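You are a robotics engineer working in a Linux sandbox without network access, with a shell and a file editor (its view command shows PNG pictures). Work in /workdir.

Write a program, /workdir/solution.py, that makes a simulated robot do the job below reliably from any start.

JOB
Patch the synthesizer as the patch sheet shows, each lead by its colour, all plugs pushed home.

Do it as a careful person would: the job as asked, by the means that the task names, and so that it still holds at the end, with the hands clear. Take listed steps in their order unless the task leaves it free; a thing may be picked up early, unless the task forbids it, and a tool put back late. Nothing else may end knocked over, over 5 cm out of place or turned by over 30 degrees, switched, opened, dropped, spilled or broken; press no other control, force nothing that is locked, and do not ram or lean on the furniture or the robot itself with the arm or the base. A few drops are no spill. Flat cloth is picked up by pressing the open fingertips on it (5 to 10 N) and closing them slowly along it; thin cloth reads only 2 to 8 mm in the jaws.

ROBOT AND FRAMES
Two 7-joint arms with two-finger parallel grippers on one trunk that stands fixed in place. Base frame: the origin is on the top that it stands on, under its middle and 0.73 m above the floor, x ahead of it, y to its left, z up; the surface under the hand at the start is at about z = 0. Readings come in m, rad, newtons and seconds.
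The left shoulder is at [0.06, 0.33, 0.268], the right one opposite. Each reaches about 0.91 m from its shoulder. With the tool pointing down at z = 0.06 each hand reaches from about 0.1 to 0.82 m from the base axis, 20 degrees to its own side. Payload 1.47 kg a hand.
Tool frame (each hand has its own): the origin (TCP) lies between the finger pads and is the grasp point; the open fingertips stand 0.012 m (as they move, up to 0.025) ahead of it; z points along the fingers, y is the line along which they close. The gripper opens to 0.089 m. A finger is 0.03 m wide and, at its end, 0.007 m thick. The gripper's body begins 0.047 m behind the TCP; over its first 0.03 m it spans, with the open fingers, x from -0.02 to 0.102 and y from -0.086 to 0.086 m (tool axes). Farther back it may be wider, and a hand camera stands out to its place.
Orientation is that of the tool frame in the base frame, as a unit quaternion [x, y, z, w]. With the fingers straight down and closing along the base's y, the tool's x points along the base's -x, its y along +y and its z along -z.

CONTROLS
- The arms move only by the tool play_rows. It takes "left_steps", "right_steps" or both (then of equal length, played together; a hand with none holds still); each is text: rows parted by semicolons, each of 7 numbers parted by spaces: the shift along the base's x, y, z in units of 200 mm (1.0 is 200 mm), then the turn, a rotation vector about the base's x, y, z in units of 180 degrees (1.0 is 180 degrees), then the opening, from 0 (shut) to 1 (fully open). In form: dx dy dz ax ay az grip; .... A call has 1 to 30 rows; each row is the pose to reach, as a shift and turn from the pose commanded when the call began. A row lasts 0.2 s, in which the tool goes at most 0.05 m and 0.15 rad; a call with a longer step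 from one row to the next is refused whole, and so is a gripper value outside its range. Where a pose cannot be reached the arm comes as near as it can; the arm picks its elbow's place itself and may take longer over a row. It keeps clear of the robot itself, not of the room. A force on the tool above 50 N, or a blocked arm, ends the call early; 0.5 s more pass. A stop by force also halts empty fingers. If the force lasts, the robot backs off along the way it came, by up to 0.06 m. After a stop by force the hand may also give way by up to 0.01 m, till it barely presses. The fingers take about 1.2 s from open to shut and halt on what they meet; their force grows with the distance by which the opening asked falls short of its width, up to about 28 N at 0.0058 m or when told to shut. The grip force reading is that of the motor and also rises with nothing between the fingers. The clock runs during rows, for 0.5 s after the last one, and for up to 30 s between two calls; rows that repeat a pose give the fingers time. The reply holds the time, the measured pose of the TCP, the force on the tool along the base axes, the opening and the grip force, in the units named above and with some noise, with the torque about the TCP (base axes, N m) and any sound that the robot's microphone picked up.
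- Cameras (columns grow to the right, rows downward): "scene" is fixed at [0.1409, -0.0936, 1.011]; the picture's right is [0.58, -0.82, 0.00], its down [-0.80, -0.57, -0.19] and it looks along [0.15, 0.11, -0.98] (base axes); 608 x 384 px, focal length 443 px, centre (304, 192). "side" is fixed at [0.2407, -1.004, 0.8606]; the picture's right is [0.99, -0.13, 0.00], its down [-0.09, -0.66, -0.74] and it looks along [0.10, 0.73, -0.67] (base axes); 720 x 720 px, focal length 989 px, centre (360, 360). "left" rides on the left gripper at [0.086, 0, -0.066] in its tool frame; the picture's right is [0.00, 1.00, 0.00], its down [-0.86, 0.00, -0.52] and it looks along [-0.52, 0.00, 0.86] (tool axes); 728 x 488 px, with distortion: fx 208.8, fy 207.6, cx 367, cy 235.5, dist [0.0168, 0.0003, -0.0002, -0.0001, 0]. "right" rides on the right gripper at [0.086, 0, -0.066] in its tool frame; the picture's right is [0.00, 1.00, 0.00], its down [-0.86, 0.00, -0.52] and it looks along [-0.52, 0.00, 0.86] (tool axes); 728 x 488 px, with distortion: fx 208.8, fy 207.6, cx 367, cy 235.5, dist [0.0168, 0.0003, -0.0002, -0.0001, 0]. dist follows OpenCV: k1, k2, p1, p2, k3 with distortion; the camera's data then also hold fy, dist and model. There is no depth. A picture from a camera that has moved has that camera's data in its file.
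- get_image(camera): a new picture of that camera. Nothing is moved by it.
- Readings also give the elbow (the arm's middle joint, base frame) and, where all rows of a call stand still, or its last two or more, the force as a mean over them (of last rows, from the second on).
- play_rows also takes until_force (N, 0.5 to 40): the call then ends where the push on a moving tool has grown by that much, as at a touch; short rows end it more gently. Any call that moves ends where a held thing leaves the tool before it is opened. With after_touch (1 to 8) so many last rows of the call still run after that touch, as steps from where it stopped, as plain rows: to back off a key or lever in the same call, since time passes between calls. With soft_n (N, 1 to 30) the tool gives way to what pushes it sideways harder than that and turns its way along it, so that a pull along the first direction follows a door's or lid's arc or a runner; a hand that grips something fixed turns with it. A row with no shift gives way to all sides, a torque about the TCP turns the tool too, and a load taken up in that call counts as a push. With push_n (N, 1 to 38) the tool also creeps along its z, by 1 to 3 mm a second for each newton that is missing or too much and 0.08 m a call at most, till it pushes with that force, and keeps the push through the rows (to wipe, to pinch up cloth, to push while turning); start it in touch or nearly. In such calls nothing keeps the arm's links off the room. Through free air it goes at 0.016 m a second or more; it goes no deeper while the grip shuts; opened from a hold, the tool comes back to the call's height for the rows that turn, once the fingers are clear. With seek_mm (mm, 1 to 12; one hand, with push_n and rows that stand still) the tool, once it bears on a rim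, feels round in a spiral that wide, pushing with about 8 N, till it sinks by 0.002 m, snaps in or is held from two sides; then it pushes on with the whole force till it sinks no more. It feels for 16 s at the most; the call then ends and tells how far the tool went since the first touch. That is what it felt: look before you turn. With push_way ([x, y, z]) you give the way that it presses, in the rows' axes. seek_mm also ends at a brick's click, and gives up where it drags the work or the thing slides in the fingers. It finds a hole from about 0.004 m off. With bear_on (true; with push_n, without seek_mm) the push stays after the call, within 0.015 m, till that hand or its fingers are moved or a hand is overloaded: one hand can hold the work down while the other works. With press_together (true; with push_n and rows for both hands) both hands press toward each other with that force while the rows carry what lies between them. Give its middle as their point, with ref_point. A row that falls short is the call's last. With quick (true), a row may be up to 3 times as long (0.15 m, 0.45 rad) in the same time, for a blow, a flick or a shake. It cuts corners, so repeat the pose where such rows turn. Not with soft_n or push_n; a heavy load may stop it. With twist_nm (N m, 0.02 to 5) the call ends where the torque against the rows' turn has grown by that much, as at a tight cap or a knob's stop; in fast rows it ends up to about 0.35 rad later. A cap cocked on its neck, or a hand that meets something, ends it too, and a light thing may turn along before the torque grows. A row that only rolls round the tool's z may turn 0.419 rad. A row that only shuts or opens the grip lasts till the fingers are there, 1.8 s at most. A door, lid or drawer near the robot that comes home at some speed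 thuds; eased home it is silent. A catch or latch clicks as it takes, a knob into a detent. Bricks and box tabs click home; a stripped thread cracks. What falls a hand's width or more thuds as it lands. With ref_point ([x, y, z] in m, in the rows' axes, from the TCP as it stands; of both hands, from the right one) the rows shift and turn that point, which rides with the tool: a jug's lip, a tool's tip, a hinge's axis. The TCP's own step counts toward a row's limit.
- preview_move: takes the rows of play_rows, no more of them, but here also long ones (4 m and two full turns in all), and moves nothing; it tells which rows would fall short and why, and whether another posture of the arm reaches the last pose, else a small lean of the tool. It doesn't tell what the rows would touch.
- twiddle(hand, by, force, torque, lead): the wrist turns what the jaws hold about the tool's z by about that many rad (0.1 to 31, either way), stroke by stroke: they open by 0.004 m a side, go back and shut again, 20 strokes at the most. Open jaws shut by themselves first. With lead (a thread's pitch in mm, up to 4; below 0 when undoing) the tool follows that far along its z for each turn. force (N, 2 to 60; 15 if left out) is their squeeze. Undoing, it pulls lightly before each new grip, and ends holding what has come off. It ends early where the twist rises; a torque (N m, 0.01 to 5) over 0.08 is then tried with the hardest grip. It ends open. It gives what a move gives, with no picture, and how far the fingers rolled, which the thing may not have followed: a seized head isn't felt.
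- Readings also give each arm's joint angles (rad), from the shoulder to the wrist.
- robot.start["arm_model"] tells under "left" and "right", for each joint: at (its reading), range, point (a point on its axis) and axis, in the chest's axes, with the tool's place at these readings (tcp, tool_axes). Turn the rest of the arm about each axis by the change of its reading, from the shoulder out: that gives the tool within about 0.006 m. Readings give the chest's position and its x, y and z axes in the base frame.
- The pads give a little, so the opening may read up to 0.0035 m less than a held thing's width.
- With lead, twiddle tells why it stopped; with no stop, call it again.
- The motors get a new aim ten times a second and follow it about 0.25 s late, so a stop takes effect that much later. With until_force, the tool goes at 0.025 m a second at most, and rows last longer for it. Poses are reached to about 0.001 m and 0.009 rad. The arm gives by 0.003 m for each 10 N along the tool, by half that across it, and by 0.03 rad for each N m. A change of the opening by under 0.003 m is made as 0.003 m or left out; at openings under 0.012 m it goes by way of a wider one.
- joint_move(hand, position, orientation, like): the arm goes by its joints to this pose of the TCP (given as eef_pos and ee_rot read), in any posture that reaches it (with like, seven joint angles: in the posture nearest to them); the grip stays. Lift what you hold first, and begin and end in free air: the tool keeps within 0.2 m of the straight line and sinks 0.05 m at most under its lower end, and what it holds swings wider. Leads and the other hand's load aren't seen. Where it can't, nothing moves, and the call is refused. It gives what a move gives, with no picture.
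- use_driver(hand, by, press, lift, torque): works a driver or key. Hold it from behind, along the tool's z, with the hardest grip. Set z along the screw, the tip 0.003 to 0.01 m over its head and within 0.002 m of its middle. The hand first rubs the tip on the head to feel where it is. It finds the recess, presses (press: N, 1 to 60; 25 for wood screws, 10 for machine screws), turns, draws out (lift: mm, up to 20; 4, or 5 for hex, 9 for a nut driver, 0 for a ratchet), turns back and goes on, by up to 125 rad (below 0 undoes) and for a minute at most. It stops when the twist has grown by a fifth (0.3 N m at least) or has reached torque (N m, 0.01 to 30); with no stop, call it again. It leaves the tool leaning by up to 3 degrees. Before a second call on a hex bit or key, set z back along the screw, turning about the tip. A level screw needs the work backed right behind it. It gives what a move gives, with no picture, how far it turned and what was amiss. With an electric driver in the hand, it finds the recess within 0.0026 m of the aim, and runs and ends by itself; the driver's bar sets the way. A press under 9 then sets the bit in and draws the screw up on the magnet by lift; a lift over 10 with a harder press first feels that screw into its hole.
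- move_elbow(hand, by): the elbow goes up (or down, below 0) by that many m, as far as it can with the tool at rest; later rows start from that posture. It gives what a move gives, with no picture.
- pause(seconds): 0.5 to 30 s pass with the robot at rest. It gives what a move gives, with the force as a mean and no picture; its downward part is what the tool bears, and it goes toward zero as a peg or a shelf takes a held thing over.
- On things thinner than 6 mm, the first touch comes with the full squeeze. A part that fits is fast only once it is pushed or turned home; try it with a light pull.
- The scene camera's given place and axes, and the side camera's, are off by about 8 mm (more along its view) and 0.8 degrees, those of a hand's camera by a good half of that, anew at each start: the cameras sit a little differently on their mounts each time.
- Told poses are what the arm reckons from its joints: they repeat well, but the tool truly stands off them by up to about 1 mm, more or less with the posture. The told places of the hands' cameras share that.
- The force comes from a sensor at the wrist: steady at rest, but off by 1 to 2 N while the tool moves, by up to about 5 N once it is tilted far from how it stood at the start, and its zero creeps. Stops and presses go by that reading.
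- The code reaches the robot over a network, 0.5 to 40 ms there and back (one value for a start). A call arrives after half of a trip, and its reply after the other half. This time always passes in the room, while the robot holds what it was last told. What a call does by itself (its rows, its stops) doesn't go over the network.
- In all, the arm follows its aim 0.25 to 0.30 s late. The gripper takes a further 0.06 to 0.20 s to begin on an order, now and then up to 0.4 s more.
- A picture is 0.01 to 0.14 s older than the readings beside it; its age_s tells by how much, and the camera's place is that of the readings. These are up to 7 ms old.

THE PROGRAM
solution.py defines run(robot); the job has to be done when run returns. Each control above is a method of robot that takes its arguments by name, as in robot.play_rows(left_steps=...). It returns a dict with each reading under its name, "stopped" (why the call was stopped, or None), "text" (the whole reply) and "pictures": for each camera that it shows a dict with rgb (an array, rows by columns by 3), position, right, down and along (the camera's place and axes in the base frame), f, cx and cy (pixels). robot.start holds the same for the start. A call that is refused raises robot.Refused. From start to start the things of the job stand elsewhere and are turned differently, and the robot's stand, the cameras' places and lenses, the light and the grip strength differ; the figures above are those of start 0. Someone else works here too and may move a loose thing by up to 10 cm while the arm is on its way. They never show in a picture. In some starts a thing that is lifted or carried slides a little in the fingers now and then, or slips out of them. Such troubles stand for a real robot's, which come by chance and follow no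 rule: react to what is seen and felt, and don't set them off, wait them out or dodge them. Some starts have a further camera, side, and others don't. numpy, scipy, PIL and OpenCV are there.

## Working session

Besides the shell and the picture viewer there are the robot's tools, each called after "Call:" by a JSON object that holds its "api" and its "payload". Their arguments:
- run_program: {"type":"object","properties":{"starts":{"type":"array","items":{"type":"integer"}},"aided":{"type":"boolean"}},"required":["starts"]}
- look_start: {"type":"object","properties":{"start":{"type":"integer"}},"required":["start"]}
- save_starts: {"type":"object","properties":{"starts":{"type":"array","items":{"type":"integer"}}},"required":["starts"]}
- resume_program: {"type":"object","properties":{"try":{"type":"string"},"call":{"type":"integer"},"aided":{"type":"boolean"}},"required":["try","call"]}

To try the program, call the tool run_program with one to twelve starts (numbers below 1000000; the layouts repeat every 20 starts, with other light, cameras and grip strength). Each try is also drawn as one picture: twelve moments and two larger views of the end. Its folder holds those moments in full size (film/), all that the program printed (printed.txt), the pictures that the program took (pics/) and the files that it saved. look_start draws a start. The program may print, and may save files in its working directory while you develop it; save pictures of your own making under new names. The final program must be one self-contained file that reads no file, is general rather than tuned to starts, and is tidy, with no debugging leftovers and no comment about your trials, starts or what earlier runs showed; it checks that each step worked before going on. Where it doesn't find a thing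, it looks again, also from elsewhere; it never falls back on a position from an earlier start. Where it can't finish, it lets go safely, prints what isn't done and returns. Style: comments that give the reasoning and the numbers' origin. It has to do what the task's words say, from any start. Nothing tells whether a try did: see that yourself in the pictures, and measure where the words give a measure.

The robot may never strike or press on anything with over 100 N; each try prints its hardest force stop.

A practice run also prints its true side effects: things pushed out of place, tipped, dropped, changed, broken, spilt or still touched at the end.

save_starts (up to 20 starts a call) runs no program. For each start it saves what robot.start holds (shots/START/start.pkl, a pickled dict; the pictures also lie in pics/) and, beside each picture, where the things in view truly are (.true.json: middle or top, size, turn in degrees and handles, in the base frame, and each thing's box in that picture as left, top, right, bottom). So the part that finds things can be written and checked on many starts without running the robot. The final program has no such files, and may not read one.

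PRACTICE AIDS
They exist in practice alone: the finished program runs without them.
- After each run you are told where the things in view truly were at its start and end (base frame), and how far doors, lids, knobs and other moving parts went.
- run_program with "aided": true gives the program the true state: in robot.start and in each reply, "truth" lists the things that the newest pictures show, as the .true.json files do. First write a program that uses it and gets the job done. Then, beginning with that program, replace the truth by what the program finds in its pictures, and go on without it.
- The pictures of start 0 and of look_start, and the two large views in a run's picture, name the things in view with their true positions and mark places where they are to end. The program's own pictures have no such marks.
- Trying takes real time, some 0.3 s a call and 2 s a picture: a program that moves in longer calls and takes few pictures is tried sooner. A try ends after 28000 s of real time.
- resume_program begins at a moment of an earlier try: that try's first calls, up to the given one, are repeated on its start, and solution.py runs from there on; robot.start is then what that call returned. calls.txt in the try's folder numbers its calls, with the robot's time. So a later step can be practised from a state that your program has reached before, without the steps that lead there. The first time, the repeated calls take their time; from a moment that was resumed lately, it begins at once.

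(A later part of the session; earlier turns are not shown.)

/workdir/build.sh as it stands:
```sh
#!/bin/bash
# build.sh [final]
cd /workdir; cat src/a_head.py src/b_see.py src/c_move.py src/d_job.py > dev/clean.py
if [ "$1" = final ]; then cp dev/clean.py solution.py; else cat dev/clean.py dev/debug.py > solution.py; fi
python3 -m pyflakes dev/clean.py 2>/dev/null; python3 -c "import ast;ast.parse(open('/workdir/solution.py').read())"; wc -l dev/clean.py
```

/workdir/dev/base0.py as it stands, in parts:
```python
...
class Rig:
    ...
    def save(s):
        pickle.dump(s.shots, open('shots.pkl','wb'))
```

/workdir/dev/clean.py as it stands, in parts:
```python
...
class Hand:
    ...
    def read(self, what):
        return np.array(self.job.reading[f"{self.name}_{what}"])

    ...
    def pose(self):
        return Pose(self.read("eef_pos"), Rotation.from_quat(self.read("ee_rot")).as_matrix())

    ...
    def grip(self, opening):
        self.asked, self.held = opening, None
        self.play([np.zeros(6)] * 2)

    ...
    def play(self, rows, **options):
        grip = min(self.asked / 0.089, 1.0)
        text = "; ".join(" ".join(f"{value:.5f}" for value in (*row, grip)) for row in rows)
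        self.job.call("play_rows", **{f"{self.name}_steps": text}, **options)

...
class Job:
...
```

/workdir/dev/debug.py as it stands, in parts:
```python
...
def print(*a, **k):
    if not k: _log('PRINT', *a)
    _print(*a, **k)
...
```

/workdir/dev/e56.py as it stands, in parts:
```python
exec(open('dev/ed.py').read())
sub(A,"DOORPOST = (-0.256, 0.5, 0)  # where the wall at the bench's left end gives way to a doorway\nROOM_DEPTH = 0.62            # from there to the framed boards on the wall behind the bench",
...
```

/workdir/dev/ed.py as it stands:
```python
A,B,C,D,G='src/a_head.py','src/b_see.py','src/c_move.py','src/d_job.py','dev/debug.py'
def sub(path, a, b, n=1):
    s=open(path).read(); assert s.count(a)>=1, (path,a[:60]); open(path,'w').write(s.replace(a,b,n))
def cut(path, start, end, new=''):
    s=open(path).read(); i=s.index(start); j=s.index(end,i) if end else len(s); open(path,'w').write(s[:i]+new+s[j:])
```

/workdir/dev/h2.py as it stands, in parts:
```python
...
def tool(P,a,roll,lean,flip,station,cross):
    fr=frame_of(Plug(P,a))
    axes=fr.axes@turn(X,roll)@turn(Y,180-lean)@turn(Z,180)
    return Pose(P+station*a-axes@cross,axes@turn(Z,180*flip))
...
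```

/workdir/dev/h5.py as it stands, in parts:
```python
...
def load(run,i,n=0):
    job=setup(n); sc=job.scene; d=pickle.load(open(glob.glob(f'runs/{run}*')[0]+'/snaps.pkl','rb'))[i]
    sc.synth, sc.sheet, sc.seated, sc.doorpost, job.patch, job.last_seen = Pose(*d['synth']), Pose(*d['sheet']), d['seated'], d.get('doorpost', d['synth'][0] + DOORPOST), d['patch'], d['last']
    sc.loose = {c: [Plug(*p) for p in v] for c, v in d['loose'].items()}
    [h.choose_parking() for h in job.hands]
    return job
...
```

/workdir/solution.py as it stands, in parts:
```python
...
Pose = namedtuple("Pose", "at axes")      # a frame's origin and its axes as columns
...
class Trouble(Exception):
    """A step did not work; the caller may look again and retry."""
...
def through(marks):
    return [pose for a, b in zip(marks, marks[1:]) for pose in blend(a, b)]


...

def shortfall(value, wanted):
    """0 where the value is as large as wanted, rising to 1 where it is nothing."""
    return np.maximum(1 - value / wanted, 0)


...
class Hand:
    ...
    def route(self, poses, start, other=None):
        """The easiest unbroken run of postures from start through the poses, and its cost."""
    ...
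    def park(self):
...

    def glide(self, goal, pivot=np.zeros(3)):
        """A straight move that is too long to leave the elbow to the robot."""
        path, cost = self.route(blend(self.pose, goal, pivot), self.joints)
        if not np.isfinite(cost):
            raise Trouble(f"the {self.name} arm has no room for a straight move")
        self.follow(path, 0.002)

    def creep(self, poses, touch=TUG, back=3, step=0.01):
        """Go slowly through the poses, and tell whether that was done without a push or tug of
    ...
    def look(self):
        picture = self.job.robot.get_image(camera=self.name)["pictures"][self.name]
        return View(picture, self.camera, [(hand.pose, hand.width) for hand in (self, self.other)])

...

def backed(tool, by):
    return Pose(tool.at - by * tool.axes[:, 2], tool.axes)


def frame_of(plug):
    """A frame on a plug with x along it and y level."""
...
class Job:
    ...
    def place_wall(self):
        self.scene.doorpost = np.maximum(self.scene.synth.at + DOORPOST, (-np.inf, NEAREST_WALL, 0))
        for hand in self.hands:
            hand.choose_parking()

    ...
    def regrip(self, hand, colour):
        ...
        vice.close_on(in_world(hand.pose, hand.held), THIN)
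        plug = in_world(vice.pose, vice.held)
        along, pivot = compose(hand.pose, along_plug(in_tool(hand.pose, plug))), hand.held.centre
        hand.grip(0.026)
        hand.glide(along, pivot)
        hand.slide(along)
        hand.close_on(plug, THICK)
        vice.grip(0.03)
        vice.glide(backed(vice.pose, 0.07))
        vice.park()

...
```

```bash
cd /workdir && sed -n 760,1100p src/d_job.py; cat dev/debug.py
```

```text
        hand.rise()

    def lay_down(self, hand, colour):
        """Put the held plug on the board beside the case, as near level as the grip allows."""
        scene, held = self.scene, hand.held
        tilt = np.degrees(np.arctan2(held.axis[0], held.axis[2]))
        lean = np.clip(np.copysign(90, tilt) - tilt, -50, 50)
        other_end = self.leash_of(colour).at
        tools, costs = [], []
        for x, y, yaw in itertools.product((-0.1, -0.04), (-0.28, -0.23, 0.23, 0.28), range(0, 360, 30)):
            spot, axes = to_world(scene.synth, (x, y, BOARD_Z)), turn(Z, yaw) @ DOWN @ turn(Y, lean)
            low = ((hand.outline - held.centre) @ axes[2]).min()
            tools.append(Pose(spot + (0.02 - low) * Z - axes @ held.centre, axes))
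            away = spot - other_end
            costs.append(40 * max(np.linalg.norm(away) - 0.28, 0)
                         + angle_between(axes @ held.axis, away) / 60)
        costs += hand.best_postures(stack(tools))[1]
        costs += 10 * shortfall(scene.hand_room(stack(tools), 0.03), 0.025)
        goals = [tools[i] for i in np.argsort(costs)[:min(12, np.isfinite(costs).sum())]]
        while self.carry_to_any(hand, colour, goals) is None:
            goals = goals[1:]

    def let_go(self, hand, colour):
        """After trouble: set down what is in the fingers, and take the hand up."""
        if hand.held is not None and hand.width > 0.003:
            hand.span = hand.width
            try:
                self.leash = LEASH - 0.05
                self.lay_down(hand, colour)
            except Trouble as trouble:
                print(f"Laying the {colour} plug down: {trouble}.")
            hand.span = 0
            with contextlib.suppress(Trouble):  # whatever stops it, the plug is as low as it goes
                hand.feel_down(hand.pose.at[2])
        if hand.held is not None:
            self.last_seen[colour] = in_world(hand.pose, hand.held).centre * (1, 1, 0) + 0.016 * Z
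        if hand.asked < 0.02:
            hand.grip(hand.width + 0.016)
        hand.rise()

    def plug_in(self, colour):
        """Put one of a lead's loose plugs into one of its empty jacks."""
        jacks = [jack for jack in self.patch[colour] if jack not in self.scene.seated]
        self.leash = LEASH
        self.refind_synth()
        plugs = self.find_loose(colour)
        for plug, jack in itertools.product(plugs, jacks):
            miss = segment_distance(self.scene.jack(jack), *plug_points(plug, COLLAR, TIP)[[0, -1]])
            if miss < 0.006 and angle_between(plug.axis, -Z) < 18:
                # It stands in its jack already; the inspection will tell whether it is home.
                self.scene.seated[jack], self.doubtful = colour, True
                self.scene.loose[colour] = [other for other in plugs if other is not plug]
                return
        for hand in self.hands:
            hand.park()
        direct = self.choose_direct(plugs, jacks) if len(jacks) == 2 else None
        grip, path = direct[:2] if direct else self.choose_grip(plugs)
        self.take(grip, path, colour)
        if direct:
            self.insert(grip.hand, colour, direct[2], low=True)
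        elif grip.kind.widths is not THICK:
            self.draw_out(grip.hand, colour, grip.plug)
        else:
            self.regrip(grip.hand, colour)
            jack = min(jacks, key=lambda jack: np.linalg.norm(self.scene.jack(jack) - grip.plug.centre))
            self.insert(grip.hand, colour, jack, low=False)
        self.scene.failed_grips.pop()

    def inspect(self):
        """Look at the plugs that were put in. Those that are gone are struck off; those that
        stand proud are given as a list of their jacks."""
        scene, views = self.scene, []
        self.refind_synth()
        middle = to_world(scene.synth, (-0.035, 0, HOME_Z))
        for hand in self.hands:
            hand.other.park()
            for bearing in (160, 110):
                way = turn(Z, hand.side * bearing) @ turn(Y, -40) @ X
                views.append(hand.look_at(middle + 0.04 * hand.side * Y, 0.3,
                                          lambda ways: angle_between(ways, way) / 20))
        self.doubtful, self.proud = False, []
        for jack, colour in list(scene.seated.items()):
            home = scene.jack(jack) + COLLAR * Z
            # Before it snaps home, a plug stands 10 to 12 mm higher.
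            if max(presence(views, colour, scene.synth, Plug(home + height * Z, -Z))
                   for height in (0, 0.012)) < 0.3:
                print(f"The {colour} plug is no longer in its jack.")
                del scene.seated[jack]
                self.stalled.discard(jack)
                self.last_seen[colour] = home
            elif jack in self.stalled:  # a cord under its collar keeps it only 5 mm too high
                self.proud.append(jack)
            elif jack not in self.felt_home:
                plug = fit_plug(views, colour, scene.synth, Plug(home, -Z))[0]
                # Its dark lower end makes it look 2 mm too high, its cord behind it up to 5 more.
                if plug.centre[2] - home[2] > 0.008:
                    self.proud.append(jack)

    def finish_push(self, jack):
        """Come down over a plug that stands proud, and push it home."""
        scene, colour = self.scene, self.scene.seated[jack]
        yaws = np.arange(-180, 180, 15)
        tools = stack([pushing_pose(scene.jack(jack), yaw) for yaw in yaws])
        hand = self.hand_for(scene.jack(jack))
        hand.other.park()
        hand.park()
        joints, costs = hand.best_postures(tools)
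        costs += 5 * shortfall(scene.hand_room(tools, 0.036), 0.01)
        for i in np.argsort(costs)[:min(6, np.isfinite(costs).sum())]:
            path = plan_approach(hand, Pose(tools.at[i], tools.axes[i]), joints[i])
            if path is not None:
                hand.grip(0.036)
                hand.follow(path)
                if self.push_home(hand, jack, yaws[i]):
                    self.felt_home.add(jack)
                self.leave(hand, colour)
                return
        raise Trouble("the hand has no room over its jack")

    def missing(self, colour):
        return [jack for jack in self.patch[colour] if jack not in self.scene.seated]

    def attempt(self, step, *arguments, colour=None):
        """Do a step. After trouble, leave the hands empty and raised, and tell what it was."""
        try:
            step(*arguments)
            return None
        except Trouble as trouble:
            print(f"Trouble: {trouble}.")
            for hand in sorted(self.hands, key=lambda hand: hand.held is not None):
                try:
                    self.let_go(hand, colour)
                except Trouble as further:
                    print(f"Letting go: {further}.")
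            return str(trouble)

    def persist(self, step):
        """Try a step up to three times, and tell whether it worked."""
        return any(self.attempt(step) is None for _ in range(3))

    def remoteness(self, colour):
        """How long a low way a lead's first plug needs; the back row counts as 0.1 m farther."""
        plug = self.last_seen.get(colour, self.scene.synth.at)
        return min(np.linalg.norm(self.scene.jack(jack) - plug) + 0.1 * (jack[0] == "OUT")
                   for jack in self.patch[colour])

    def patch_lead(self, colour):
        """Work at a lead until both plugs are in, or until one trouble has come four times."""
        troubles = []
        while self.missing(colour) and len(troubles) < 10:
            trouble = self.attempt(self.plug_in, colour, colour=colour)
            troubles.append(trouble)
            if self.doubtful:
                self.persist(self.inspect)
            if trouble and troubles.count(trouble) == 4:
                return

    def patch_all(self):
        # The leads with the longest way go first, while no cords cross it.
        colours = sorted(self.patch, key=self.remoteness, reverse=True)
        for _ in range(4):
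            for colour in colours:
                self.patch_lead(colour)
            for jack in self.proud:
                self.attempt(self.finish_push, jack)
            self.doubtful = not self.persist(self.inspect)
            if not self.left_undone():
                return

    def left_undone(self):
        if not self.patch:
            return ["no lead is patched"]
        name = "{} jack {}".format
        return ([f"no {colour} plug is in the {name(row, column + 1)}"
                 for colour in self.patch for row, column in self.missing(colour)]
                + [f"the plug in the {name(row, column + 1)} is not home" for row, column in self.proud]
                + ["the plugs could not be checked"] * self.doubtful)

    def do(self):
        if all(self.persist(step) for step in (self.find_synth, self.calibrate, self.find_patch)):
            self.attempt(self.survey)  # each plug is looked for again before it is taken
            self.patch_all()
        for hand in self.hands:
            self.attempt(hand.park)


def run(robot):
    job = Job(robot)
    job.do()
    undone = job.left_undone()
    print("Not done: " + "; ".join(undone) + "." if undone else "All four leads are patched.")


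# ======== development wrapper (not part of the final program) ========
import time as _time, pickle as _pickle, traceback as _tb, os as _os
np.set_printoptions(precision=4, suppress=True, linewidth=220)
_LOG = open('log.txt', 'w'); _VIEWS = []; _T0 = _time.time(); _N = [0]; _COL = [None]
def _log(*a):
    print('[%4.0f]' % (_time.time() - _T0), *a, file=_LOG, flush=True)
_print = print
def print(*a, **k):
    if not k: _log('PRINT', *a)
    _print(*a, **k)
def _truth(job, colour=None):
    if 'truth' not in job.robot.start: return []
    r = job.robot.preview_move(left_steps='0 0 0 0 0 0 1')
    return [(t['name'][0], t['centre'], t['yaw'], t['tilt']) for t in r.get('truth', []) if 'plug' in t['name'] and (colour is None or colour in t['name'])]
def _fmt(p): return 'c%s ax%s' % (p.centre + 0.0085 * p.axis, p.axis.round(3))
_call = Job.call
def _dcall(self, control, **a):
    try: _call(self, control, **a)
    except Trouble as t:
        _log('  REFUSED', control, a, t); raise
    r = self.reading; h = a.get('hand') or ('left' if 'left_steps' in a else 'right')
    extra = [l.replace('the force on the tool changed by as much as was asked; the commanded pose now l','TOUCH|').split('|')[0][:400] for l in r['text'].split('\n') if not l.startswith(('left_', 'right_', 'chest', 'clock')) and 'joints allow' not in l]
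    dq = '' if 'like' not in a else 'dq%.2f' % np.abs(np.array(a['like']) - r[h + '_joint angles']).max()
    _N[0] += 1
    if 'heard' in r['text'] or (r['stopped'] and 'as was asked' not in r['stopped']): _log('  NOTE', 't%.0f' % r['clock'], extra)
    _log('   ', control[:5], h[0], '#%d' % _N[0], 't%.0f' % r['clock'], r[h + '_eef_pos'], 'q', np.round(r[h + '_joint angles'], 2), dq, 'F', r[h + '_wrist_force'], 'w', r[h + '_gripper_width'], a.get('until_force', ''), extra or '')
Job.call = _dcall
_look = Hand.look
def _dview(self):
    v = _look(self); v.index = len(_VIEWS); picture = v.picture
    _VIEWS.append(dict(hand=self.name, picture={**picture, 'rgb': cv2.imencode('.jpg', picture['rgb'], [cv2.IMWRITE_JPEG_QUALITY, 97, cv2.IMWRITE_JPEG_SAMPLING_FACTOR, cv2.IMWRITE_JPEG_SAMPLING_FACTOR_444])[1]}, mount=self.camera.mount.copy(), gains=self.camera.gains.copy(),
                       grippers=[(tuple(p), w) for p, w in v.grippers], synth=self.scene.synth and tuple(self.scene.synth), seated=dict(self.scene.seated)))
    _log('    view', v.index, self.name, v.at.round(3)); return v
Hand.look = _dview
def _wrap(owner, name, show=None, truth=False):
    f = getattr(owner, name) if owner else globals()[name]
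    def g(*a, **k):
        t = _time.time()
        if owner: _log(name, *[x for x in a[1:] if isinstance(x, (str, bool)) or (isinstance(x, tuple) and isinstance(x[0], str))])
        try: r = f(*a, **k)
        except Trouble as e:
            _log('  <-', name, 'TROUBLE', e, _truth(a[0]) if truth else ''); raise
        if show: _log('  <-', name, '%.1fs' % (_time.time() - t), show(a, r))
        if truth: _log('     TRUTH', _truth(a[0], next((x for x in a[1:] if isinstance(x, str)), None)))
        return r
    setattr(owner, name, g) if owner else globals().__setitem__(name, g)
def _grip(g): return g and '%s %s open %.3f cost %.2f held %s %s q %s' % (g.hand.name, _fmt(g.plug), g.opening, g.cost, g.held.centre, g.held.axis.round(2), g.joints.round(2))
_SHOW = dict(
    calibrate=(lambda a, r: (a[0].scene.synth.at, a[0].scene.synth.axes[1, 0], [(h.camera.mount, h.camera.gains) for h in a[0].hands]), False),
    find_patch=(lambda a, r: (a[0].scene.sheet.at, a[0].patch), False),
    survey=(lambda a, r: {c: [_fmt(p) for p in v] for c, v in a[0].scene.loose.items()}, False),
    find_loose=(lambda a, r: [_fmt(p) for p in r], True), take=(lambda a, r: _fmt(in_world(a[1].hand.pose, a[1].hand.held)), True),
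    choose_direct=(lambda a, r: r and (_grip(r[0]), r[2]), False), choose_grip=(lambda a, r: _grip(r[0]), False), draw_out=(None, True),
    find_hole=(lambda a, r: r, False), regrip=(None, False), insert=(None, True), push_home=(None, False), plug_in=(None, False), let_go=(None, False), leave=(None, True), inspect=(None, False), lay_down=(None, False), bring=(lambda a, r: r, False))
def _probe(self, look=False):
    if 'truth' not in self.robot.start: return
    colour = _COL[0]
    for h in self.hands:
        if h.held is not None:
            if look: h.look()
            _log('  probe', _fmt(in_world(h.pose, h.held)), _truth(self, colour)); return
    _log('  probe', _truth(self, colour))
Job.probe = _probe
for _n, (_s, _t) in _SHOW.items():
    if hasattr(Job, _n): _wrap(Job, _n, _s, _t)
_fs = Job.follow_synth
def _dfs(self, view, *a):
    b = self.scene.synth; r = _fs(self, view, *a)
    if self.scene.synth is not b: _log('  SYNTH MOVED', view.index, self.scene.synth.at - b.at, self.scene.synth.axes[1, 0] - b.axes[1, 0])
    elif not r: _log('  synth', view.index, r)
    return r
Job.follow_synth = _dfs
_wrap(None, 'fit_plug', lambda a, r: ([v.index for v in a[0]], a[1], _fmt(r[0]), r[1].round(2).tolist()))
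_plug_in = Job.plug_in; _SNAP = []
def _snap(self, colour):
    sc = self.scene; _COL[0] = colour
    _SNAP.append(dict(clock=self.reading['clock'], synth=tuple(sc.synth), sheet=tuple(sc.sheet), seated=dict(sc.seated), loose={c: [tuple(p) for p in v] for c, v in sc.loose.items()}, doorpost=sc.doorpost,
                      patch=self.patch, last=dict(self.last_seen), cams=[(h.camera.mount, h.camera.gains) for h in self.hands]))
    _pickle.dump(_SNAP, open('snaps.pkl', 'wb')); _log('SNAP', len(_SNAP) - 1, 'clock', self.reading['clock'])
    return _plug_in(self, colour)
Job.plug_in = _snap
_RESUME = None
def _resumed(robot):
    job = Job(robot); d = _pickle.loads(_RESUME); sc = job.scene
    sc.synth, sc.sheet, sc.seated, sc.doorpost, job.patch, job.last_seen = Pose(*d['synth']), Pose(*d['sheet']), d['seated'], d.get('doorpost', d['synth'][0] + DOORPOST), d['patch'], d['last']
    sc.loose = {c: [Plug(*p) for p in v] for c, v in d['loose'].items()}
    for h, (m, g) in zip(job.hands, d['cams']): h.camera.mount, h.camera.gains = m, g
    job.place_wall(); job.patch_all(); [h.park() for h in job.hands]; print(job.left_undone())
_run = run
def run(robot):
    try: (_resumed if robot.start['clock'] > 1 else _run)(robot)
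    except Exception:
        _log(_tb.format_exc()); _print(_tb.format_exc()[-700:])
    finally:
        _pickle.dump(_VIEWS, open('views.pkl', 'wb')); _log('END')
```

```bash
cd /workdir && cat runs/046_start560/printed.txt | cut -c1-250 | head -30; grep -n "#38[0-9] \|#39[0-9] " runs/046_start560/log.txt | cut -c1-260; wc -l runs/046_start560/calls.txt; sed -n 380,392p runs/046_start560/calls.txt | cut -c1-200
```

```text
Trouble: something is in the other hand's way.
Trouble: the right arm was stopped: stopped (right hand): the force on the tool passed its limit at 65 N (the readings are from after the stop); the commanded pose is now the measured one.
A cord has tugged at the hand.
A cord has tugged at the hand.
A cord has tugged at the hand.
Laying the green plug down: the cord is caught.
Trouble: the green plug is not where it was.
Trouble: no loose green plug is to be seen.
Trouble: no loose green plug is to be seen.
Trouble: no loose green plug is to be seen.
Trouble: no loose green plug is to be seen.
The left hand is held back on its way up.
The left hand is held back on its way up.
Trouble: the green plug is not where it was.
Trouble: the right hand did not close on the plug.
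Trouble: no loose green plug is to be seen.
Trouble: the green plug is not where it was.
Trouble: the green plug is not where it was.
Trouble: no loose green plug is to be seen.
Trouble: the green plug is not where it was.
Trouble: the green plug is not where it was.
Trouble: no loose green plug is to be seen.
Trouble: no loose green plug is to be seen.
Trouble: no loose green plug is to be seen.
Trouble: no loose green plug is to be seen.
Trouble: no loose green plug is to be seen.
Trouble: no loose green plug is to be seen.
Trouble: no loose green plug is to be seen.
Trouble: no loose green plug is to be seen.
Not done: no green plug is in the OUT jack 6.
614:[ 762]     joint r #380 t824 [0.3409, -0.0714, 0.3498] q [ 1.27 -0.22  0.05  2.21 -0.98  1.67 -1.03] dq0.06 F [-0.9, -0.6, 0.1] w 0.0304  ['stops so far: 1, the hardest at 65 N']
615:[ 762]     joint r #381 t826 [0.3405, -0.0711, 0.2581] q [ 1.25 -0.11  0.06  2.34 -0.99  1.53 -0.84] dq0.06 F [-0.9, -0.5, 0.3] w 0.0304  ['stops so far: 1, the hardest at 65 N']
616:[ 763]     joint r #382 t826 [0.3412, -0.0707, 0.1895] q [ 1.23  0.03  0.06  2.39 -1.02  1.43 -0.68] dq0.06 F [-1.0, -0.8, 0.0] w 0.0304  ['stops so far: 1, the hardest at 65 N']
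617:[ 766]     play_ r #383 t830 [0.3407, -0.0717, 0.1486] q [ 1.22  0.12  0.06  2.41 -1.04  1.36 -0.59]  F [-0.9, -0.5, 0.6] w 0.0304 4 ['stops so far: 1, the hardest at 65 N']
625:[ 770]     play_ r #384 t834 [0.3404, -0.0714, 0.2379] q [ 1.21 -0.08  0.09  2.37 -0.99  1.49 -0.79]  F [-1.0, -0.6, -0.1] w 0.0304 3 ['stops so far: 1, the hardest at 65 N']
626:[ 772]     play_ r #385 t838 [0.3409, -0.0721, 0.3278] q [ 1.2  -0.21  0.11  2.25 -0.97  1.62 -0.99]  F [-1.0, -0.5, -0.2] w 0.0304 3 ['stops so far: 1, the hardest at 65 N']
627:[ 772]     play_ r #386 t840 [0.3406, -0.0714, 0.3501] q [ 1.26 -0.23  0.06  2.22 -0.97  1.66 -1.04]  F [-1.1, -0.6, 0.0] w 0.0304 3 ['stops so far: 1, the hardest at 65 N']
630:[ 774]     joint r #387 t842 [0.3732, -0.0859, 0.3362] q [ 0.72 -0.24  0.    1.97 -0.1   1.46 -1.87] dq0.00 F [0.0, 0.1, -0.3] w 0.0304  ['stops so far: 1, the hardest at 65 N']
631:[ 774]     joint r #388 t843 [0.3841, -0.0812, 0.3481] q [ 0.71 -0.23 -0.04  1.94 -0.01  1.44 -1.96] dq0.05 F [-0.1, 0.0, -0.1] w 0.0304  ['stops so far: 1, the hardest at 65 N']
634:[ 776]     joint r #389 t844 [0.4081, -0.1357, 0.3216] q [ 0.52 -0.27 -0.01  2.05 -0.    1.36 -2.11] dq0.01 F [0.0, 0.2, 0.0] w 0.0304  ['stops so far: 1, the hardest at 65 N']
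636:[ 778]     joint r #390 t846 [0.56, -0.3302, 0.5728] q [-0.   -0.45  0.    1.94  0.    0.71 -2.3 ] dq0.01 F [-0.5, -0.2, 0.1] w 0.0304  ['stops so far: 1, the hardest at 65 N']
637:[ 779]     joint r #391 t848 [0.3219, -0.1383, 0.3387] q [ 0.73 -0.7   0.    2.39 -0.16  1.26 -1.4 ] dq0.01 F [-0.2, 0.0, -0.2] w 0.0304  ['stops so far: 1, the hardest at 65 N']
638:[ 780]     joint r #392 t849 [0.2129, -0.1676, 0.2677] q [ 1.07 -0.82 -0.01  2.58 -0.23  1.51 -1.  ] dq0.01 F [-0.3, -0.1, -0.2] w 0.0304  ['stops so far: 1, the hardest at 65 N']
640:[ 781]     joint r #393 t850 [0.213, -0.1675, 0.3133] q [ 1.07 -0.8   0.    2.45 -0.22  1.63 -1.03] dq0.01 F [0.0, 0.1, 0.0] w 0.0304  ['stops so far: 1, the hardest at 65 N']
641:[ 783]     joint r #394 t852 [0.3501, -0.0794, 0.3484] q [ 0.74  0.06 -0.03  1.59 -0.    1.92 -0.96] dq0.03 F [-0.1, -0.1, 0.0] w 0.0304  ['stops so far: 1, the hardest at 65 N']
642:[ 783]     joint r #395 t853 [0.4308, -0.0689, 0.3065] q [ 0.56  0.45  0.02  1.21  0.08  2.05 -0.92] dq0.02 F [-0.1, -0.3, -0.1] w 0.0304  ['stops so far: 1, the hardest at 65 N']
650:[ 790]     joint r #396 t856 [0.4306, -0.0688, 0.3201] q [ 0.55  0.46  0.02  1.16  0.08  2.09 -0.91] dq0.02 F [-0.1, -0.1, 0.0] w 0.0304  ['stops so far: 1, the hardest at 65 N']
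651:[ 791]     joint r #397 t858 [0.4502, -0.0715, 0.3122] q [ 0.41 -0.04  0.05  1.86  0.26  1.35 -1.7 ] dq0.05 F [0.0, 0.3, 0.2] w 0.0304  ['stops so far: 1, the hardest at 65 N']
653:[ 793]     joint r #398 t860 [0.3563, -0.0794, 0.3278] q [ 0.73 -0.63  0.01  2.46 -0.1   0.91 -2.57] dq0.01 F [-0.2, 0.0, 0.2] w 0.0304  ['stops so far: 1, the hardest at 65 N']
654:[ 793]     joint r #399 t861 [0.3346, -0.0779, 0.3262] q [ 0.8  -0.76  0.    2.59 -0.18  0.82 -2.77] dq0.01 F [-0.6, 0.3, -0.3] w 0.0304  ['stops so far: 1, the hardest at 65 N']
2460 runs/046_start560/calls.txt
380 731.3 s joint_move
381 732.2 s joint_move
382 733.1 s joint_move
383 734.1 s joint_move
384 735.2 s joint_move
385 736.1 s play_rows
386 737.5 s play_rows
387 739.0 s play_rows
388 740.0 s joint_move
389 740.8 s joint_move
390 742.3 s joint_move
391 746.2 s play_rows
392 749.5 s play_rows
```

Call:
{"api": "resume_program", "payload": {"try": "046_start560", "call": 387}}

```text
start 560: the program ran to its end; ended at 746 s after 13 calls; force stops 0; side effects: modular green a is still touched; modular green is still touched; picture: runs/048_start560/film.png
truly, at the start (base frame, m): yellow synthesizer lead middle [0.414, -0.238, 0.013]; yellow synthesizer plug middle [0.274, -0.216, 0.017], turned -90.0 degrees; yellow synthesizer plug middle [0.274, -0.26, 0.017], turned -90.0 degrees; green synthesizer lead middle [0.414, 0.287, 0.013]; green synthesizer plug middle [0.274, 0.309, 0.017], turned -90.0 degrees; green synthesizer plug middle [0.274, 0.265, 0.017], turned -90.0 degrees; red synthesizer lead middle [0.414, -0.333, 0.013]; red synthesizer plug middle [0.274, -0.311, 0.017], turned -90.0 degrees; red synthesizer plug middle [0.274, -0.355, 0.017], turned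 -90.0 degrees; blue synthesizer lead middle [0.414, 0.192, 0.013]; blue synthesizer plug middle [0.274, 0.214, 0.017], turned -90.0 degrees; blue synthesizer plug middle [0.274, 0.17, 0.017], turned -90.0 degrees; desktop synthesizer middle [0.369, -0.023, 0.045], turned -90.0 degrees; synthesizer kit board middle [0.369, -0.023, 0.005], turned -90.0 degrees; patch sheet middle [0.65, -0.046, 0.133], turned -91.0 degrees
truly, at the end (base frame, m): yellow synthesizer lead middle [0.414, -0.238, 0.013]; yellow synthesizer plug middle [0.274, -0.216, 0.017], turned -90.0 degrees; yellow synthesizer plug middle [0.274, -0.26, 0.017], turned -90.0 degrees; green synthesizer lead middle [0.36, -0.074, 0.293]; green synthesizer plug middle [0.365, -0.027, 0.367], turned -84.0 degrees; green synthesizer plug middle [0.31, -0.048, 0.076], turned -36.0 degrees; red synthesizer lead middle [0.384, 0.049, 0.174]; red synthesizer plug middle [0.365, -0.048, 0.076], turned -97.0 degrees; red synthesizer plug middle [0.31, 0.102, 0.076], turned 14.0 degrees; blue synthesizer lead middle [0.411, 0.195, 0.013]; blue synthesizer plug middle [0.267, 0.213, 0.017], turned -87.0 degrees; blue synthesizer plug middle [0.273, 0.17, 0.017], turned -90.0 degrees; desktop synthesizer middle [0.37, -0.023, 0.045], turned -90.0 degrees; synthesizer kit board middle [0.37, -0.023, 0.005], turned -90.0 degrees; patch sheet middle [0.65, -0.046, 0.133], turned -91.0 degrees
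[38.97 -5.34 35.17] [-1.2  0.2  0.6] [ 0.2  0.  -0.1] False
[39.34 -6.09 35.65] [-2.   0.9  0.8] [ 0.8 -0.7 -0.1] False
[39.66 -6.84 36.08] [-2.8  1.6  0.8] [ 1.3 -1.4  0. ] False
[39.96 -7.6  36.53] [-3.6  2.9  0.6] [ 2.  -2.5 -0.2] False
[40.18 -8.3  36.89] [-5.2  4.6 -0.8] [ 3.  -3.8 -0.3] False
```

```bash
cd /workdir && ls runs/048_start560/pics | tail; python3 -c "
from PIL import Image
import glob
f=sorted(glob.glob('runs/048_start560/pics/*.png'))
print(f)
"
```

```text
444_right.json
444_right.png
450_scene.json
450_scene.png
451_side.json
451_side.png
452_left.json
452_left.png
453_right.json
453_right.png
['runs/048_start560/pics/441_scene.png', 'runs/048_start560/pics/442_side.png', 'runs/048_start560/pics/443_left.png', 'runs/048_start560/pics/444_right.png', 'runs/048_start560/pics/450_scene.png', 'runs/048_start560/pics/451_side.png', 'runs/048_start560/pics/452_left.png', 'runs/048_start560/pics/453_right.png']
```

```bash
cd /workdir && python3 -c "
from PIL import Image
d='runs/048_start560/pics/'
ims=[Image.open(d+n) for n in ('442_side.png','451_side.png','443_left.png','452_left.png','444_right.png','453_right.png')]
W=Image.new('RGB',(1456,720+488*2))
for i,im in enumerate(ims):
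    x=(i%2)*728; y=[0,720,1208][i//2]
    W.paste(im,(x,y))
W.save('mine/z.png')
"
```

```text
(no output)
```

View /workdir/mine/z.png

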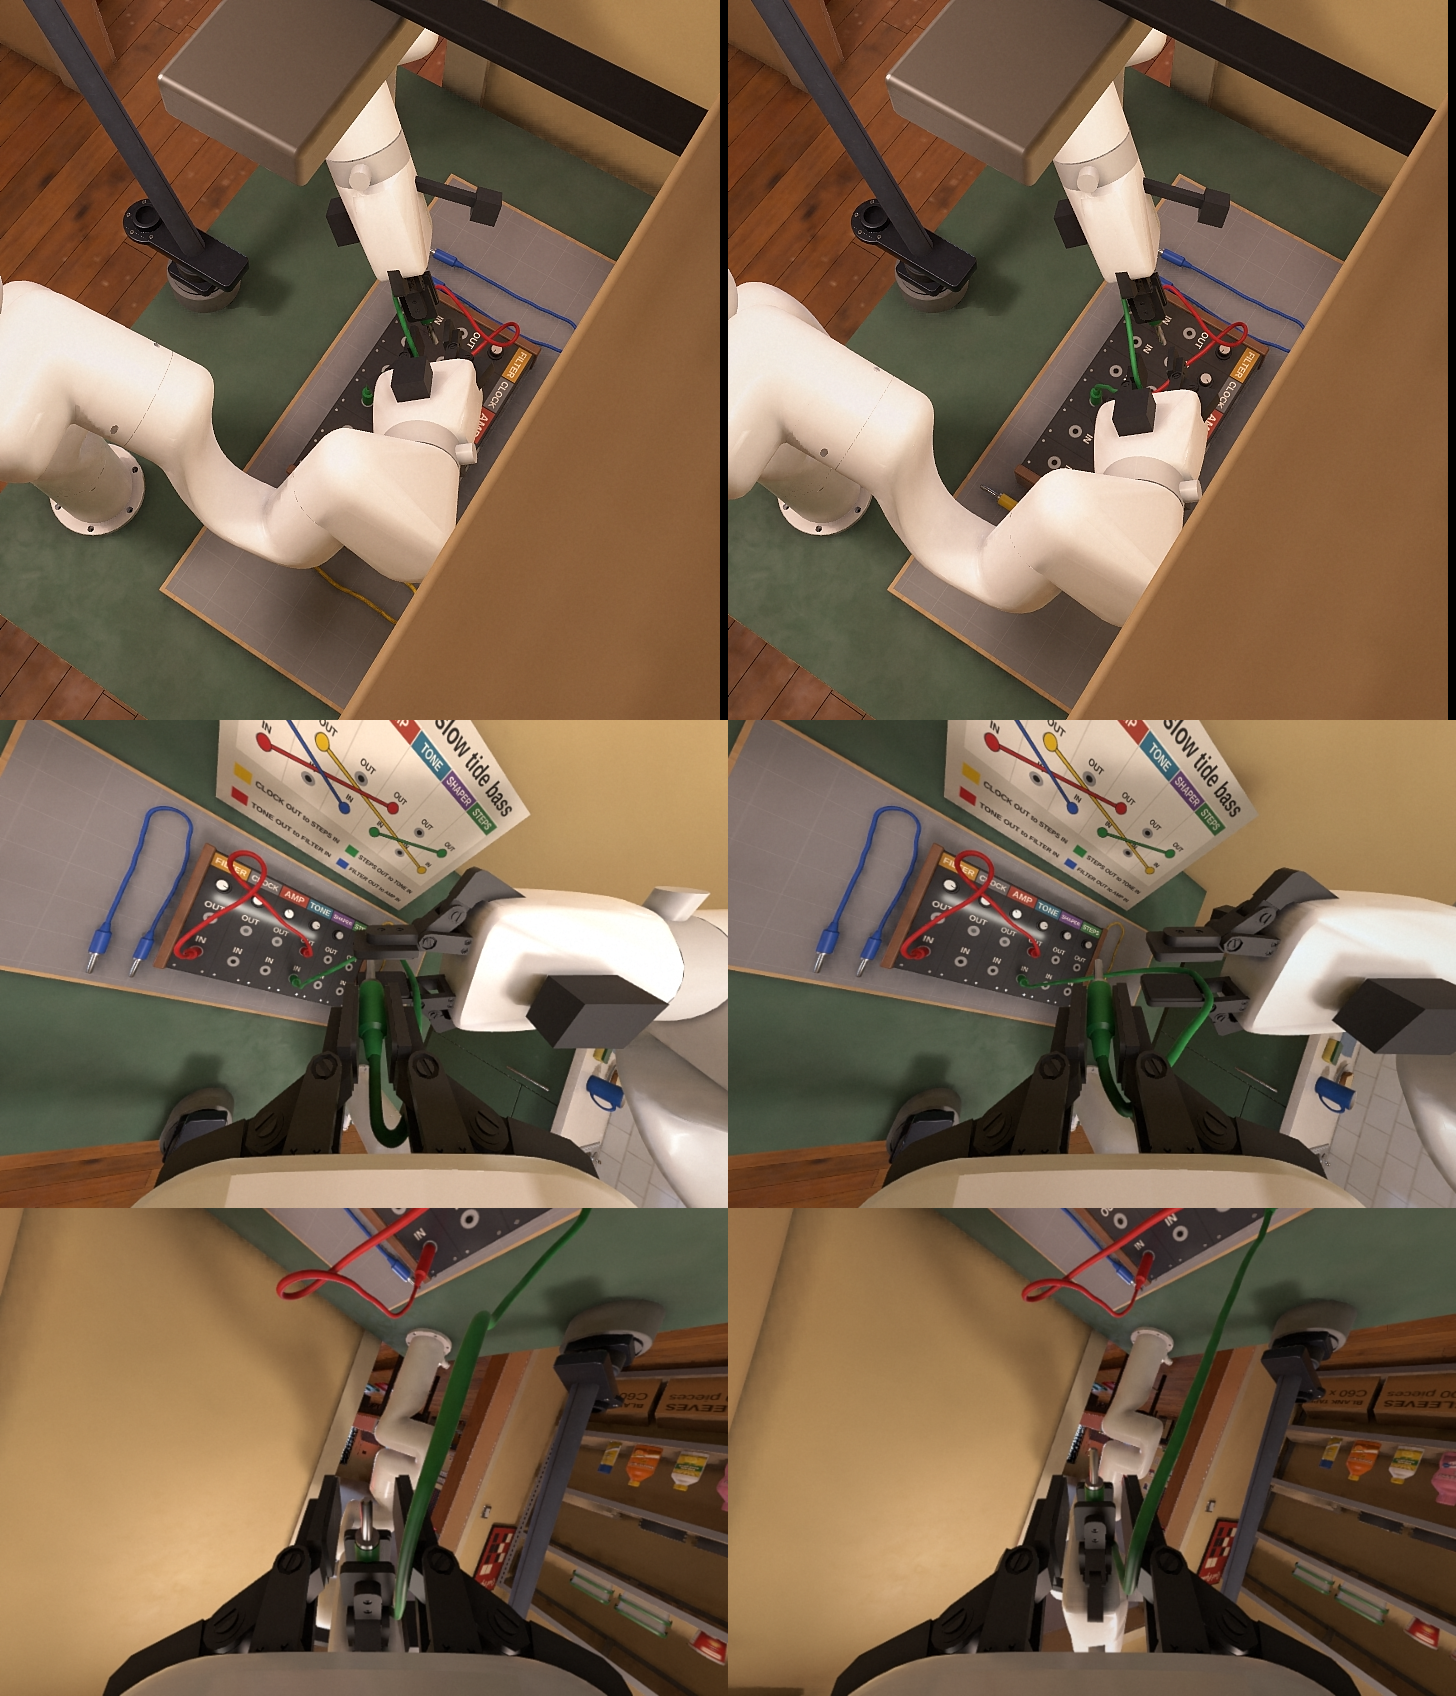

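```bash
cd /workdir && cat dev/clean.py > solution.py && cat >> solution.py <<'EOF'

np.set_printoptions(precision=2, suppress=True, linewidth=200)
def run(robot):
    job = Job(robot)
    if robot.start['clock'] > 1:
        v = job.right
        def pics():
            for c in ('left', 'right'):
                try: robot.get_image(camera=c)
                except Exception as e: print(e)
        print(v.pose.axes)
        v.grip(0.089); v.grip(0.089)
        print(v.read('wrist_force'), job.left.read('wrist_force'))
        pics()
        for i in range(12):
            v.play(np.array([np.r_[-0.01 * v.pose.axes[:, 2] / 0.2, 0, 0, 0]] * 3), until_force=4)
            print(v.pose.at * 100, v.read('wrist_force'), job.left.read('wrist_force'), bool(job.reading['stopped']))
            if np.linalg.norm(v.read('wrist_force')) > 5: break
        pics()
        return
EOF
```

```text
(no output)
```

Call:
{"api": "resume_program", "payload": {"try": "046_start560", "call": 387}}

```text
start 560: the program ran to its end; ended at 757 s after 18 calls; force stops 0; side effects: modular green a is still touched; modular green is still touched; picture: runs/049_start560/film.png
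truly, at the start (base frame, m): yellow synthesizer lead middle [0.414, -0.238, 0.013]; yellow synthesizer plug middle [0.274, -0.216, 0.017], turned -90.0 degrees; yellow synthesizer plug middle [0.274, -0.26, 0.017], turned -90.0 degrees; green synthesizer lead middle [0.414, 0.287, 0.013]; green synthesizer plug middle [0.274, 0.309, 0.017], turned -90.0 degrees; green synthesizer plug middle [0.274, 0.265, 0.017], turned -90.0 degrees; red synthesizer lead middle [0.414, -0.333, 0.013]; red synthesizer plug middle [0.274, -0.311, 0.017], turned -90.0 degrees; red synthesizer plug middle [0.274, -0.355, 0.017], turned -90.0 degrees; blue synthesizer lead middle [0.414, 0.192, 0.013]; blue synthesizer plug middle [0.274, 0.214, 0.017], turned -90.0 degrees; blue synthesizer plug middle [0.274, 0.17, 0.017], turned -90.0 degrees; desktop synthesizer middle [0.369, -0.023, 0.045], turned -90.0 degrees; synthesizer kit board middle [0.369, -0.023, 0.005], turned -90.0 degrees; patch sheet middle [0.65, -0.046, 0.133], turned -91.0 degrees
truly, at the end (base frame, m): yellow synthesizer lead middle [0.414, -0.238, 0.013]; yellow synthesizer plug middle [0.274, -0.216, 0.017], turned -90.0 degrees; yellow synthesizer plug middle [0.274, -0.26, 0.017], turned -90.0 degrees; green synthesizer lead middle [0.348, -0.09, 0.289]; green synthesizer plug middle [0.367, -0.032, 0.36], turned -84.0 degrees; green synthesizer plug middle [0.31, -0.048, 0.076], turned -36.0 degrees; red synthesizer lead middle [0.384, 0.049, 0.174]; red synthesizer plug middle [0.365, -0.048, 0.076], turned -97.0 degrees; red synthesizer plug middle [0.31, 0.102, 0.076], turned 14.0 degrees; blue synthesizer lead middle [0.411, 0.195, 0.013]; blue synthesizer plug middle [0.267, 0.213, 0.017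], turned -87.0 degrees; blue synthesizer plug middle [0.273, 0.17, 0.017], turned -90.0 degrees; desktop synthesizer middle [0.37, -0.023, 0.045], turned -90.0 degrees; synthesizer kit board middle [0.37, -0.023, 0.005], turned -90.0 degrees; patch sheet middle [0.65, -0.046, 0.133], turned -91.0 degrees
[[ 0.52 -0.77 -0.36]
 [-0.24 -0.54  0.81]
 [-0.82 -0.34 -0.46]]
[-0.7 -0.2  0.3] [-0.2  0.3  0. ]
[39.   -5.33 35.15] [-1.1  0.5  0.7] [ 0.  -0.1  0. ] False
[39.31 -6.08 35.62] [-1.6  1.3  0.9] [ 0.6 -0.5 -0.2] False
[39.61 -6.86 36.08] [-1.8  1.8  0.5] [ 0.6 -1.5 -0.2] False
[39.97 -7.63 36.53] [-2.6  3.   0.1] [ 1.  -2.4  0. ] False
[40.17 -8.19 36.67] [-2.4  2.4 -1.6] [ 0.6 -1.4 -0.1] True
[40.09 -8.34 36.72] [-2.3  2.4 -1.9] [ 0.7 -1.5 -0.3] True
[40.07 -8.58 36.7 ] [-2.4  2.4 -1.9] [ 0.5 -1.4 -0.6] True
[40.   -8.69 36.7 ] [-2.4  2.6 -2. ] [ 0.2 -1.3 -0.2] True
[39.97 -8.86 36.73] [-2.1  2.2 -2.2] [ 0.3 -1.4  0. ] True
[39.93 -9.04 36.67] [-2.1  2.6 -2. ] [ 0.4 -1.4 -0.1] True
[39.87 -9.18 36.66] [-2.3  2.5 -1.9] [ 0.  -1.5  0. ] True
[39.75 -9.26 36.68] [-2.   2.3 -1.8] [ 0.3 -1.5  0.6] True
```

```bash
cd /workdir && cat > dev/four.py <<'EOF'
import sys,glob
from PIL import Image
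f=sorted(glob.glob('runs/%s/pics/*.png'%sys.argv[1]))[-int(sys.argv[2]) if len(sys.argv)>2 else -4:]
print(f)
ims=[Image.open(n) for n in f]
W=Image.new('RGB',(1456,488*((len(ims)+1)//2)))
for i,im in enumerate(ims): W.paste(im,((i%2)*728,(i//2)*488))
W.save('mine/z.png')
EOF
python3 dev/four.py 049_start560
```

```text
['runs/049_start560/pics/444_left.png', 'runs/049_start560/pics/445_right.png', 'runs/049_start560/pics/458_left.png', 'runs/049_start560/pics/459_right.png']
```

View /workdir/mine/z.png

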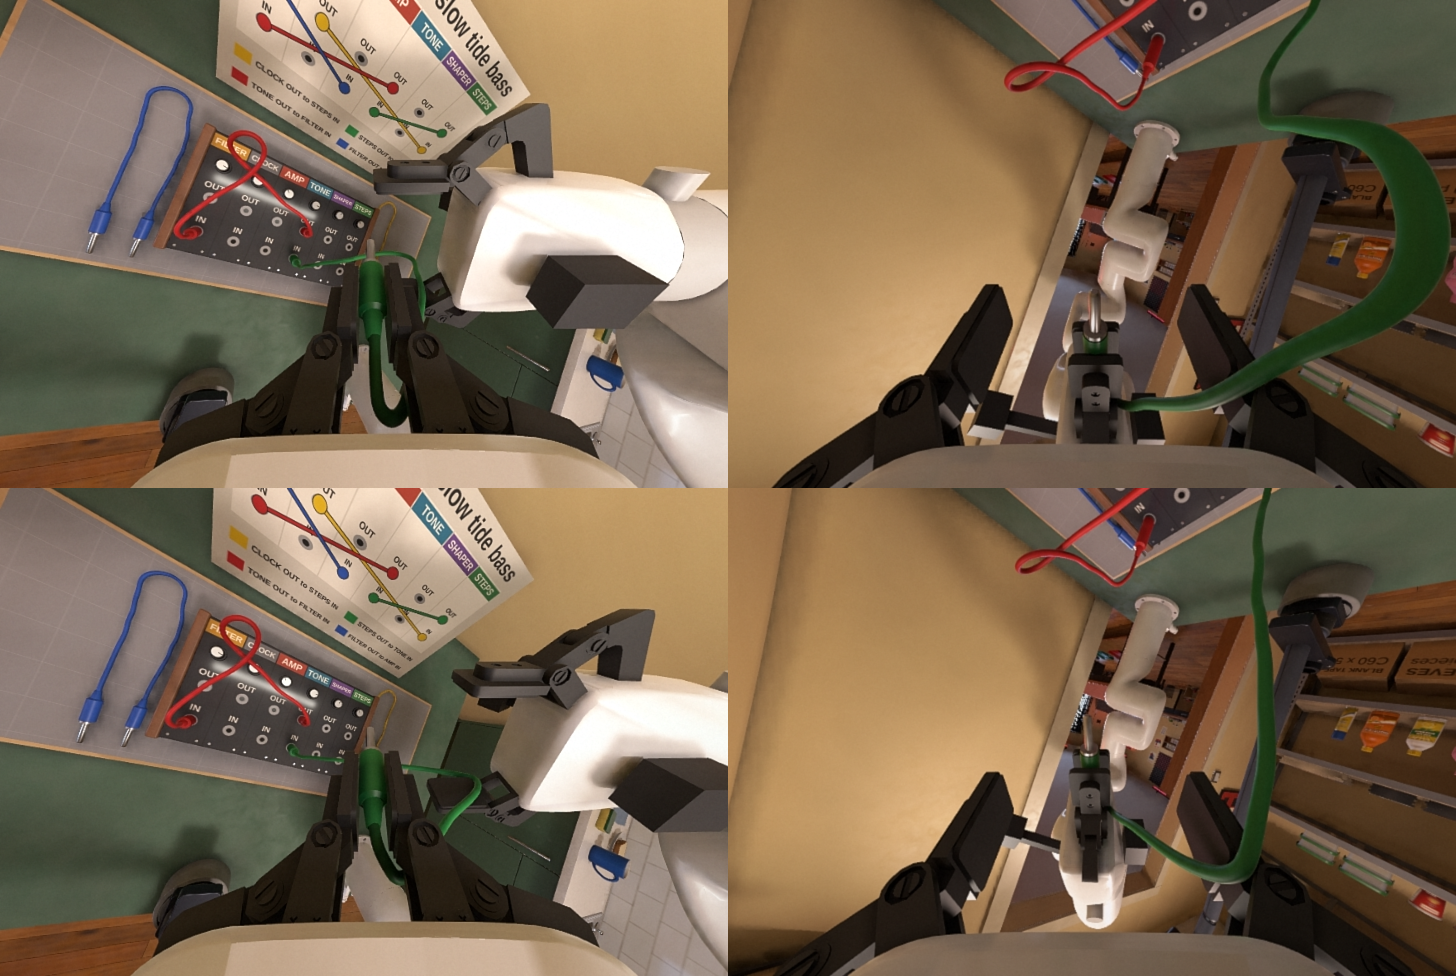

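```bash
cd /workdir && cp -r src dev/old13 && cat > dev/e57.py <<'EOF'
exec(open('dev/ed.py').read())
sub(C, '''    def glide(self, goal, pivot=np.zeros(3)):
''', '''    def draw_back(self):
        """Draw the open hand back from a pin, farther than a lead's slack would last. A cord that
        runs between the fingers catches behind a pad, and comes off once that has stepped aside."""
        clear = backed(self.pose, 0.025)
        for aside in (0, 0.05, -0.05, 0.1, -0.1):
            start = Pose(clear.at + aside * clear.axes[:, 1], clear.axes)
            ways = (through([self.pose, start, backed(start, by)]) for by in (0.12, 0.08, 0.045))
            poses = next((way for way in ways if np.isfinite(self.route(way, self.joints)[1])), None)
            if poses and self.creep(poses, 3, len(poses) - (aside == 0)):
                return
            print(f"The {self.name} hand is held back by a cord.")
            self.grip(0.089)
        raise Trouble(f"the {self.name} hand cannot get free of a cord")

    def glide(self, goal, pivot=np.zeros(3)):
''')
sub(D, '''def backed(tool, by):
    return Pose(tool.at - by * tool.axes[:, 2], tool.axes)


''', '')
sub(C, '''def shortfall(value, wanted):''', '''def backed(tool, by):
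    return Pose(tool.at - by * tool.axes[:, 2], tool.axes)


def shortfall(value, wanted):''')
sub(D, '''        vice.glide(backed(vice.pose, 0.07))
''', '''        vice.draw_back()
''')
EOF
python3 dev/e57.py && ./build.sh && cat > dev/x560.py <<'EOF'
import pickle,sys
d=pickle.load(open('runs/046_start560/snaps.pkl','rb'))
print([(i,round(s['clock']),len(s['seated'])) for i,s in enumerate(d)])
s=[x for x in d if x['clock']<739][-1]
open('solution.py','a').write('''
def _resumed(robot):
    job = Job(robot); d = _pickle.loads(%r); sc = job.scene
    sc.synth, sc.sheet, sc.seated, job.patch, job.last_seen = Pose(*d['synth']), Pose(*d['sheet']), d['seated'], d['patch'], d['last']
    for h, (m, g) in zip(job.hands, d['cams']): h.camera.mount, h.camera.gains = m, g
    job.place_wall(); job.left.asked = 0
    try: job.right.draw_back()
    except Trouble as t: print(t)
    job.left.look(); job.right.look()
    job.right.park()
''' % pickle.dumps(s))
EOF
python3 dev/x560.py
```

```text
2205 dev/clean.py
[(0, 72, 0), (1, 175, 1), (2, 339, 2), (3, 465, 3), (4, 612, 3), (5, 774, 3), (6, 840, 3), (7, 965, 3), (8, 1098, 3), (9, 1246, 3), (10, 1390, 3), (11, 1512, 4), (12, 1709, 5), (13, 1822, 6), (14, 2034, 7), (15, 2118, 7), (16, 2266, 7), (17, 2401, 7), (18, 2447, 7), (19, 2602, 7), (20, 2722, 7), (21, 2793, 7), (22, 2837, 7), (23, 2968, 7), (24, 3097, 7), (25, 3224, 7), (26, 3381, 7), (27, 3506, 7), (28, 3629, 7), (29, 3755, 7)]
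```

Call:
{"api": "resume_program", "payload": {"try": "046_start560", "call": 387}}

```text
start 560: the program ran to its end; ended at 760 s after 11 calls; force stops 0; side effects: modular green a is still touched; modular green is still touched; picture: runs/050_start560/film.png
truly, at the start (base frame, m): yellow synthesizer lead middle [0.414, -0.238, 0.013]; yellow synthesizer plug middle [0.274, -0.216, 0.017], turned -90.0 degrees; yellow synthesizer plug middle [0.274, -0.26, 0.017], turned -90.0 degrees; green synthesizer lead middle [0.414, 0.287, 0.013]; green synthesizer plug middle [0.274, 0.309, 0.017], turned -90.0 degrees; green synthesizer plug middle [0.274, 0.265, 0.017], turned -90.0 degrees; red synthesizer lead middle [0.414, -0.333, 0.013]; red synthesizer plug middle [0.274, -0.311, 0.017], turned -90.0 degrees; red synthesizer plug middle [0.274, -0.355, 0.017], turned -90.0 degrees; blue synthesizer lead middle [0.414, 0.192, 0.013]; blue synthesizer plug middle [0.274, 0.214, 0.017], turned -90.0 degrees; blue synthesizer plug middle [0.274, 0.17, 0.017], turned -90.0 degrees; desktop synthesizer middle [0.369, -0.023, 0.045], turned -90.0 degrees; synthesizer kit board middle [0.369, -0.023, 0.005], turned -90.0 degrees; patch sheet middle [0.65, -0.046, 0.133], turned -91.0 degrees
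truly, at the end (base frame, m): yellow synthesizer lead middle [0.414, -0.238, 0.013]; yellow synthesizer plug middle [0.274, -0.216, 0.017], turned -90.0 degrees; yellow synthesizer plug middle [0.274, -0.26, 0.017], turned -90.0 degrees; green synthesizer lead middle [0.349, -0.067, 0.283]; green synthesizer plug middle [0.365, -0.027, 0.367], turned -84.0 degrees; green synthesizer plug middle [0.31, -0.048, 0.076], turned -36.0 degrees; red synthesizer lead middle [0.384, 0.049, 0.174]; red synthesizer plug middle [0.365, -0.048, 0.076], turned -97.0 degrees; red synthesizer plug middle [0.31, 0.102, 0.076], turned 14.0 degrees; blue synthesizer lead middle [0.411, 0.195, 0.013]; blue synthesizer plug middle [0.267, 0.213, 0.017], turned -87.0 degrees; blue synthesizer plug middle [0.273, 0.17, 0.017], turned -90.0 degrees; desktop synthesizer middle [0.37, -0.023, 0.045], turned -90.0 degrees; synthesizer kit board middle [0.37, -0.023, 0.005], turned -90.0 degrees; patch sheet middle [0.65, -0.046, 0.133], turned -91.0 degrees
The right hand is held back by a cord.
```

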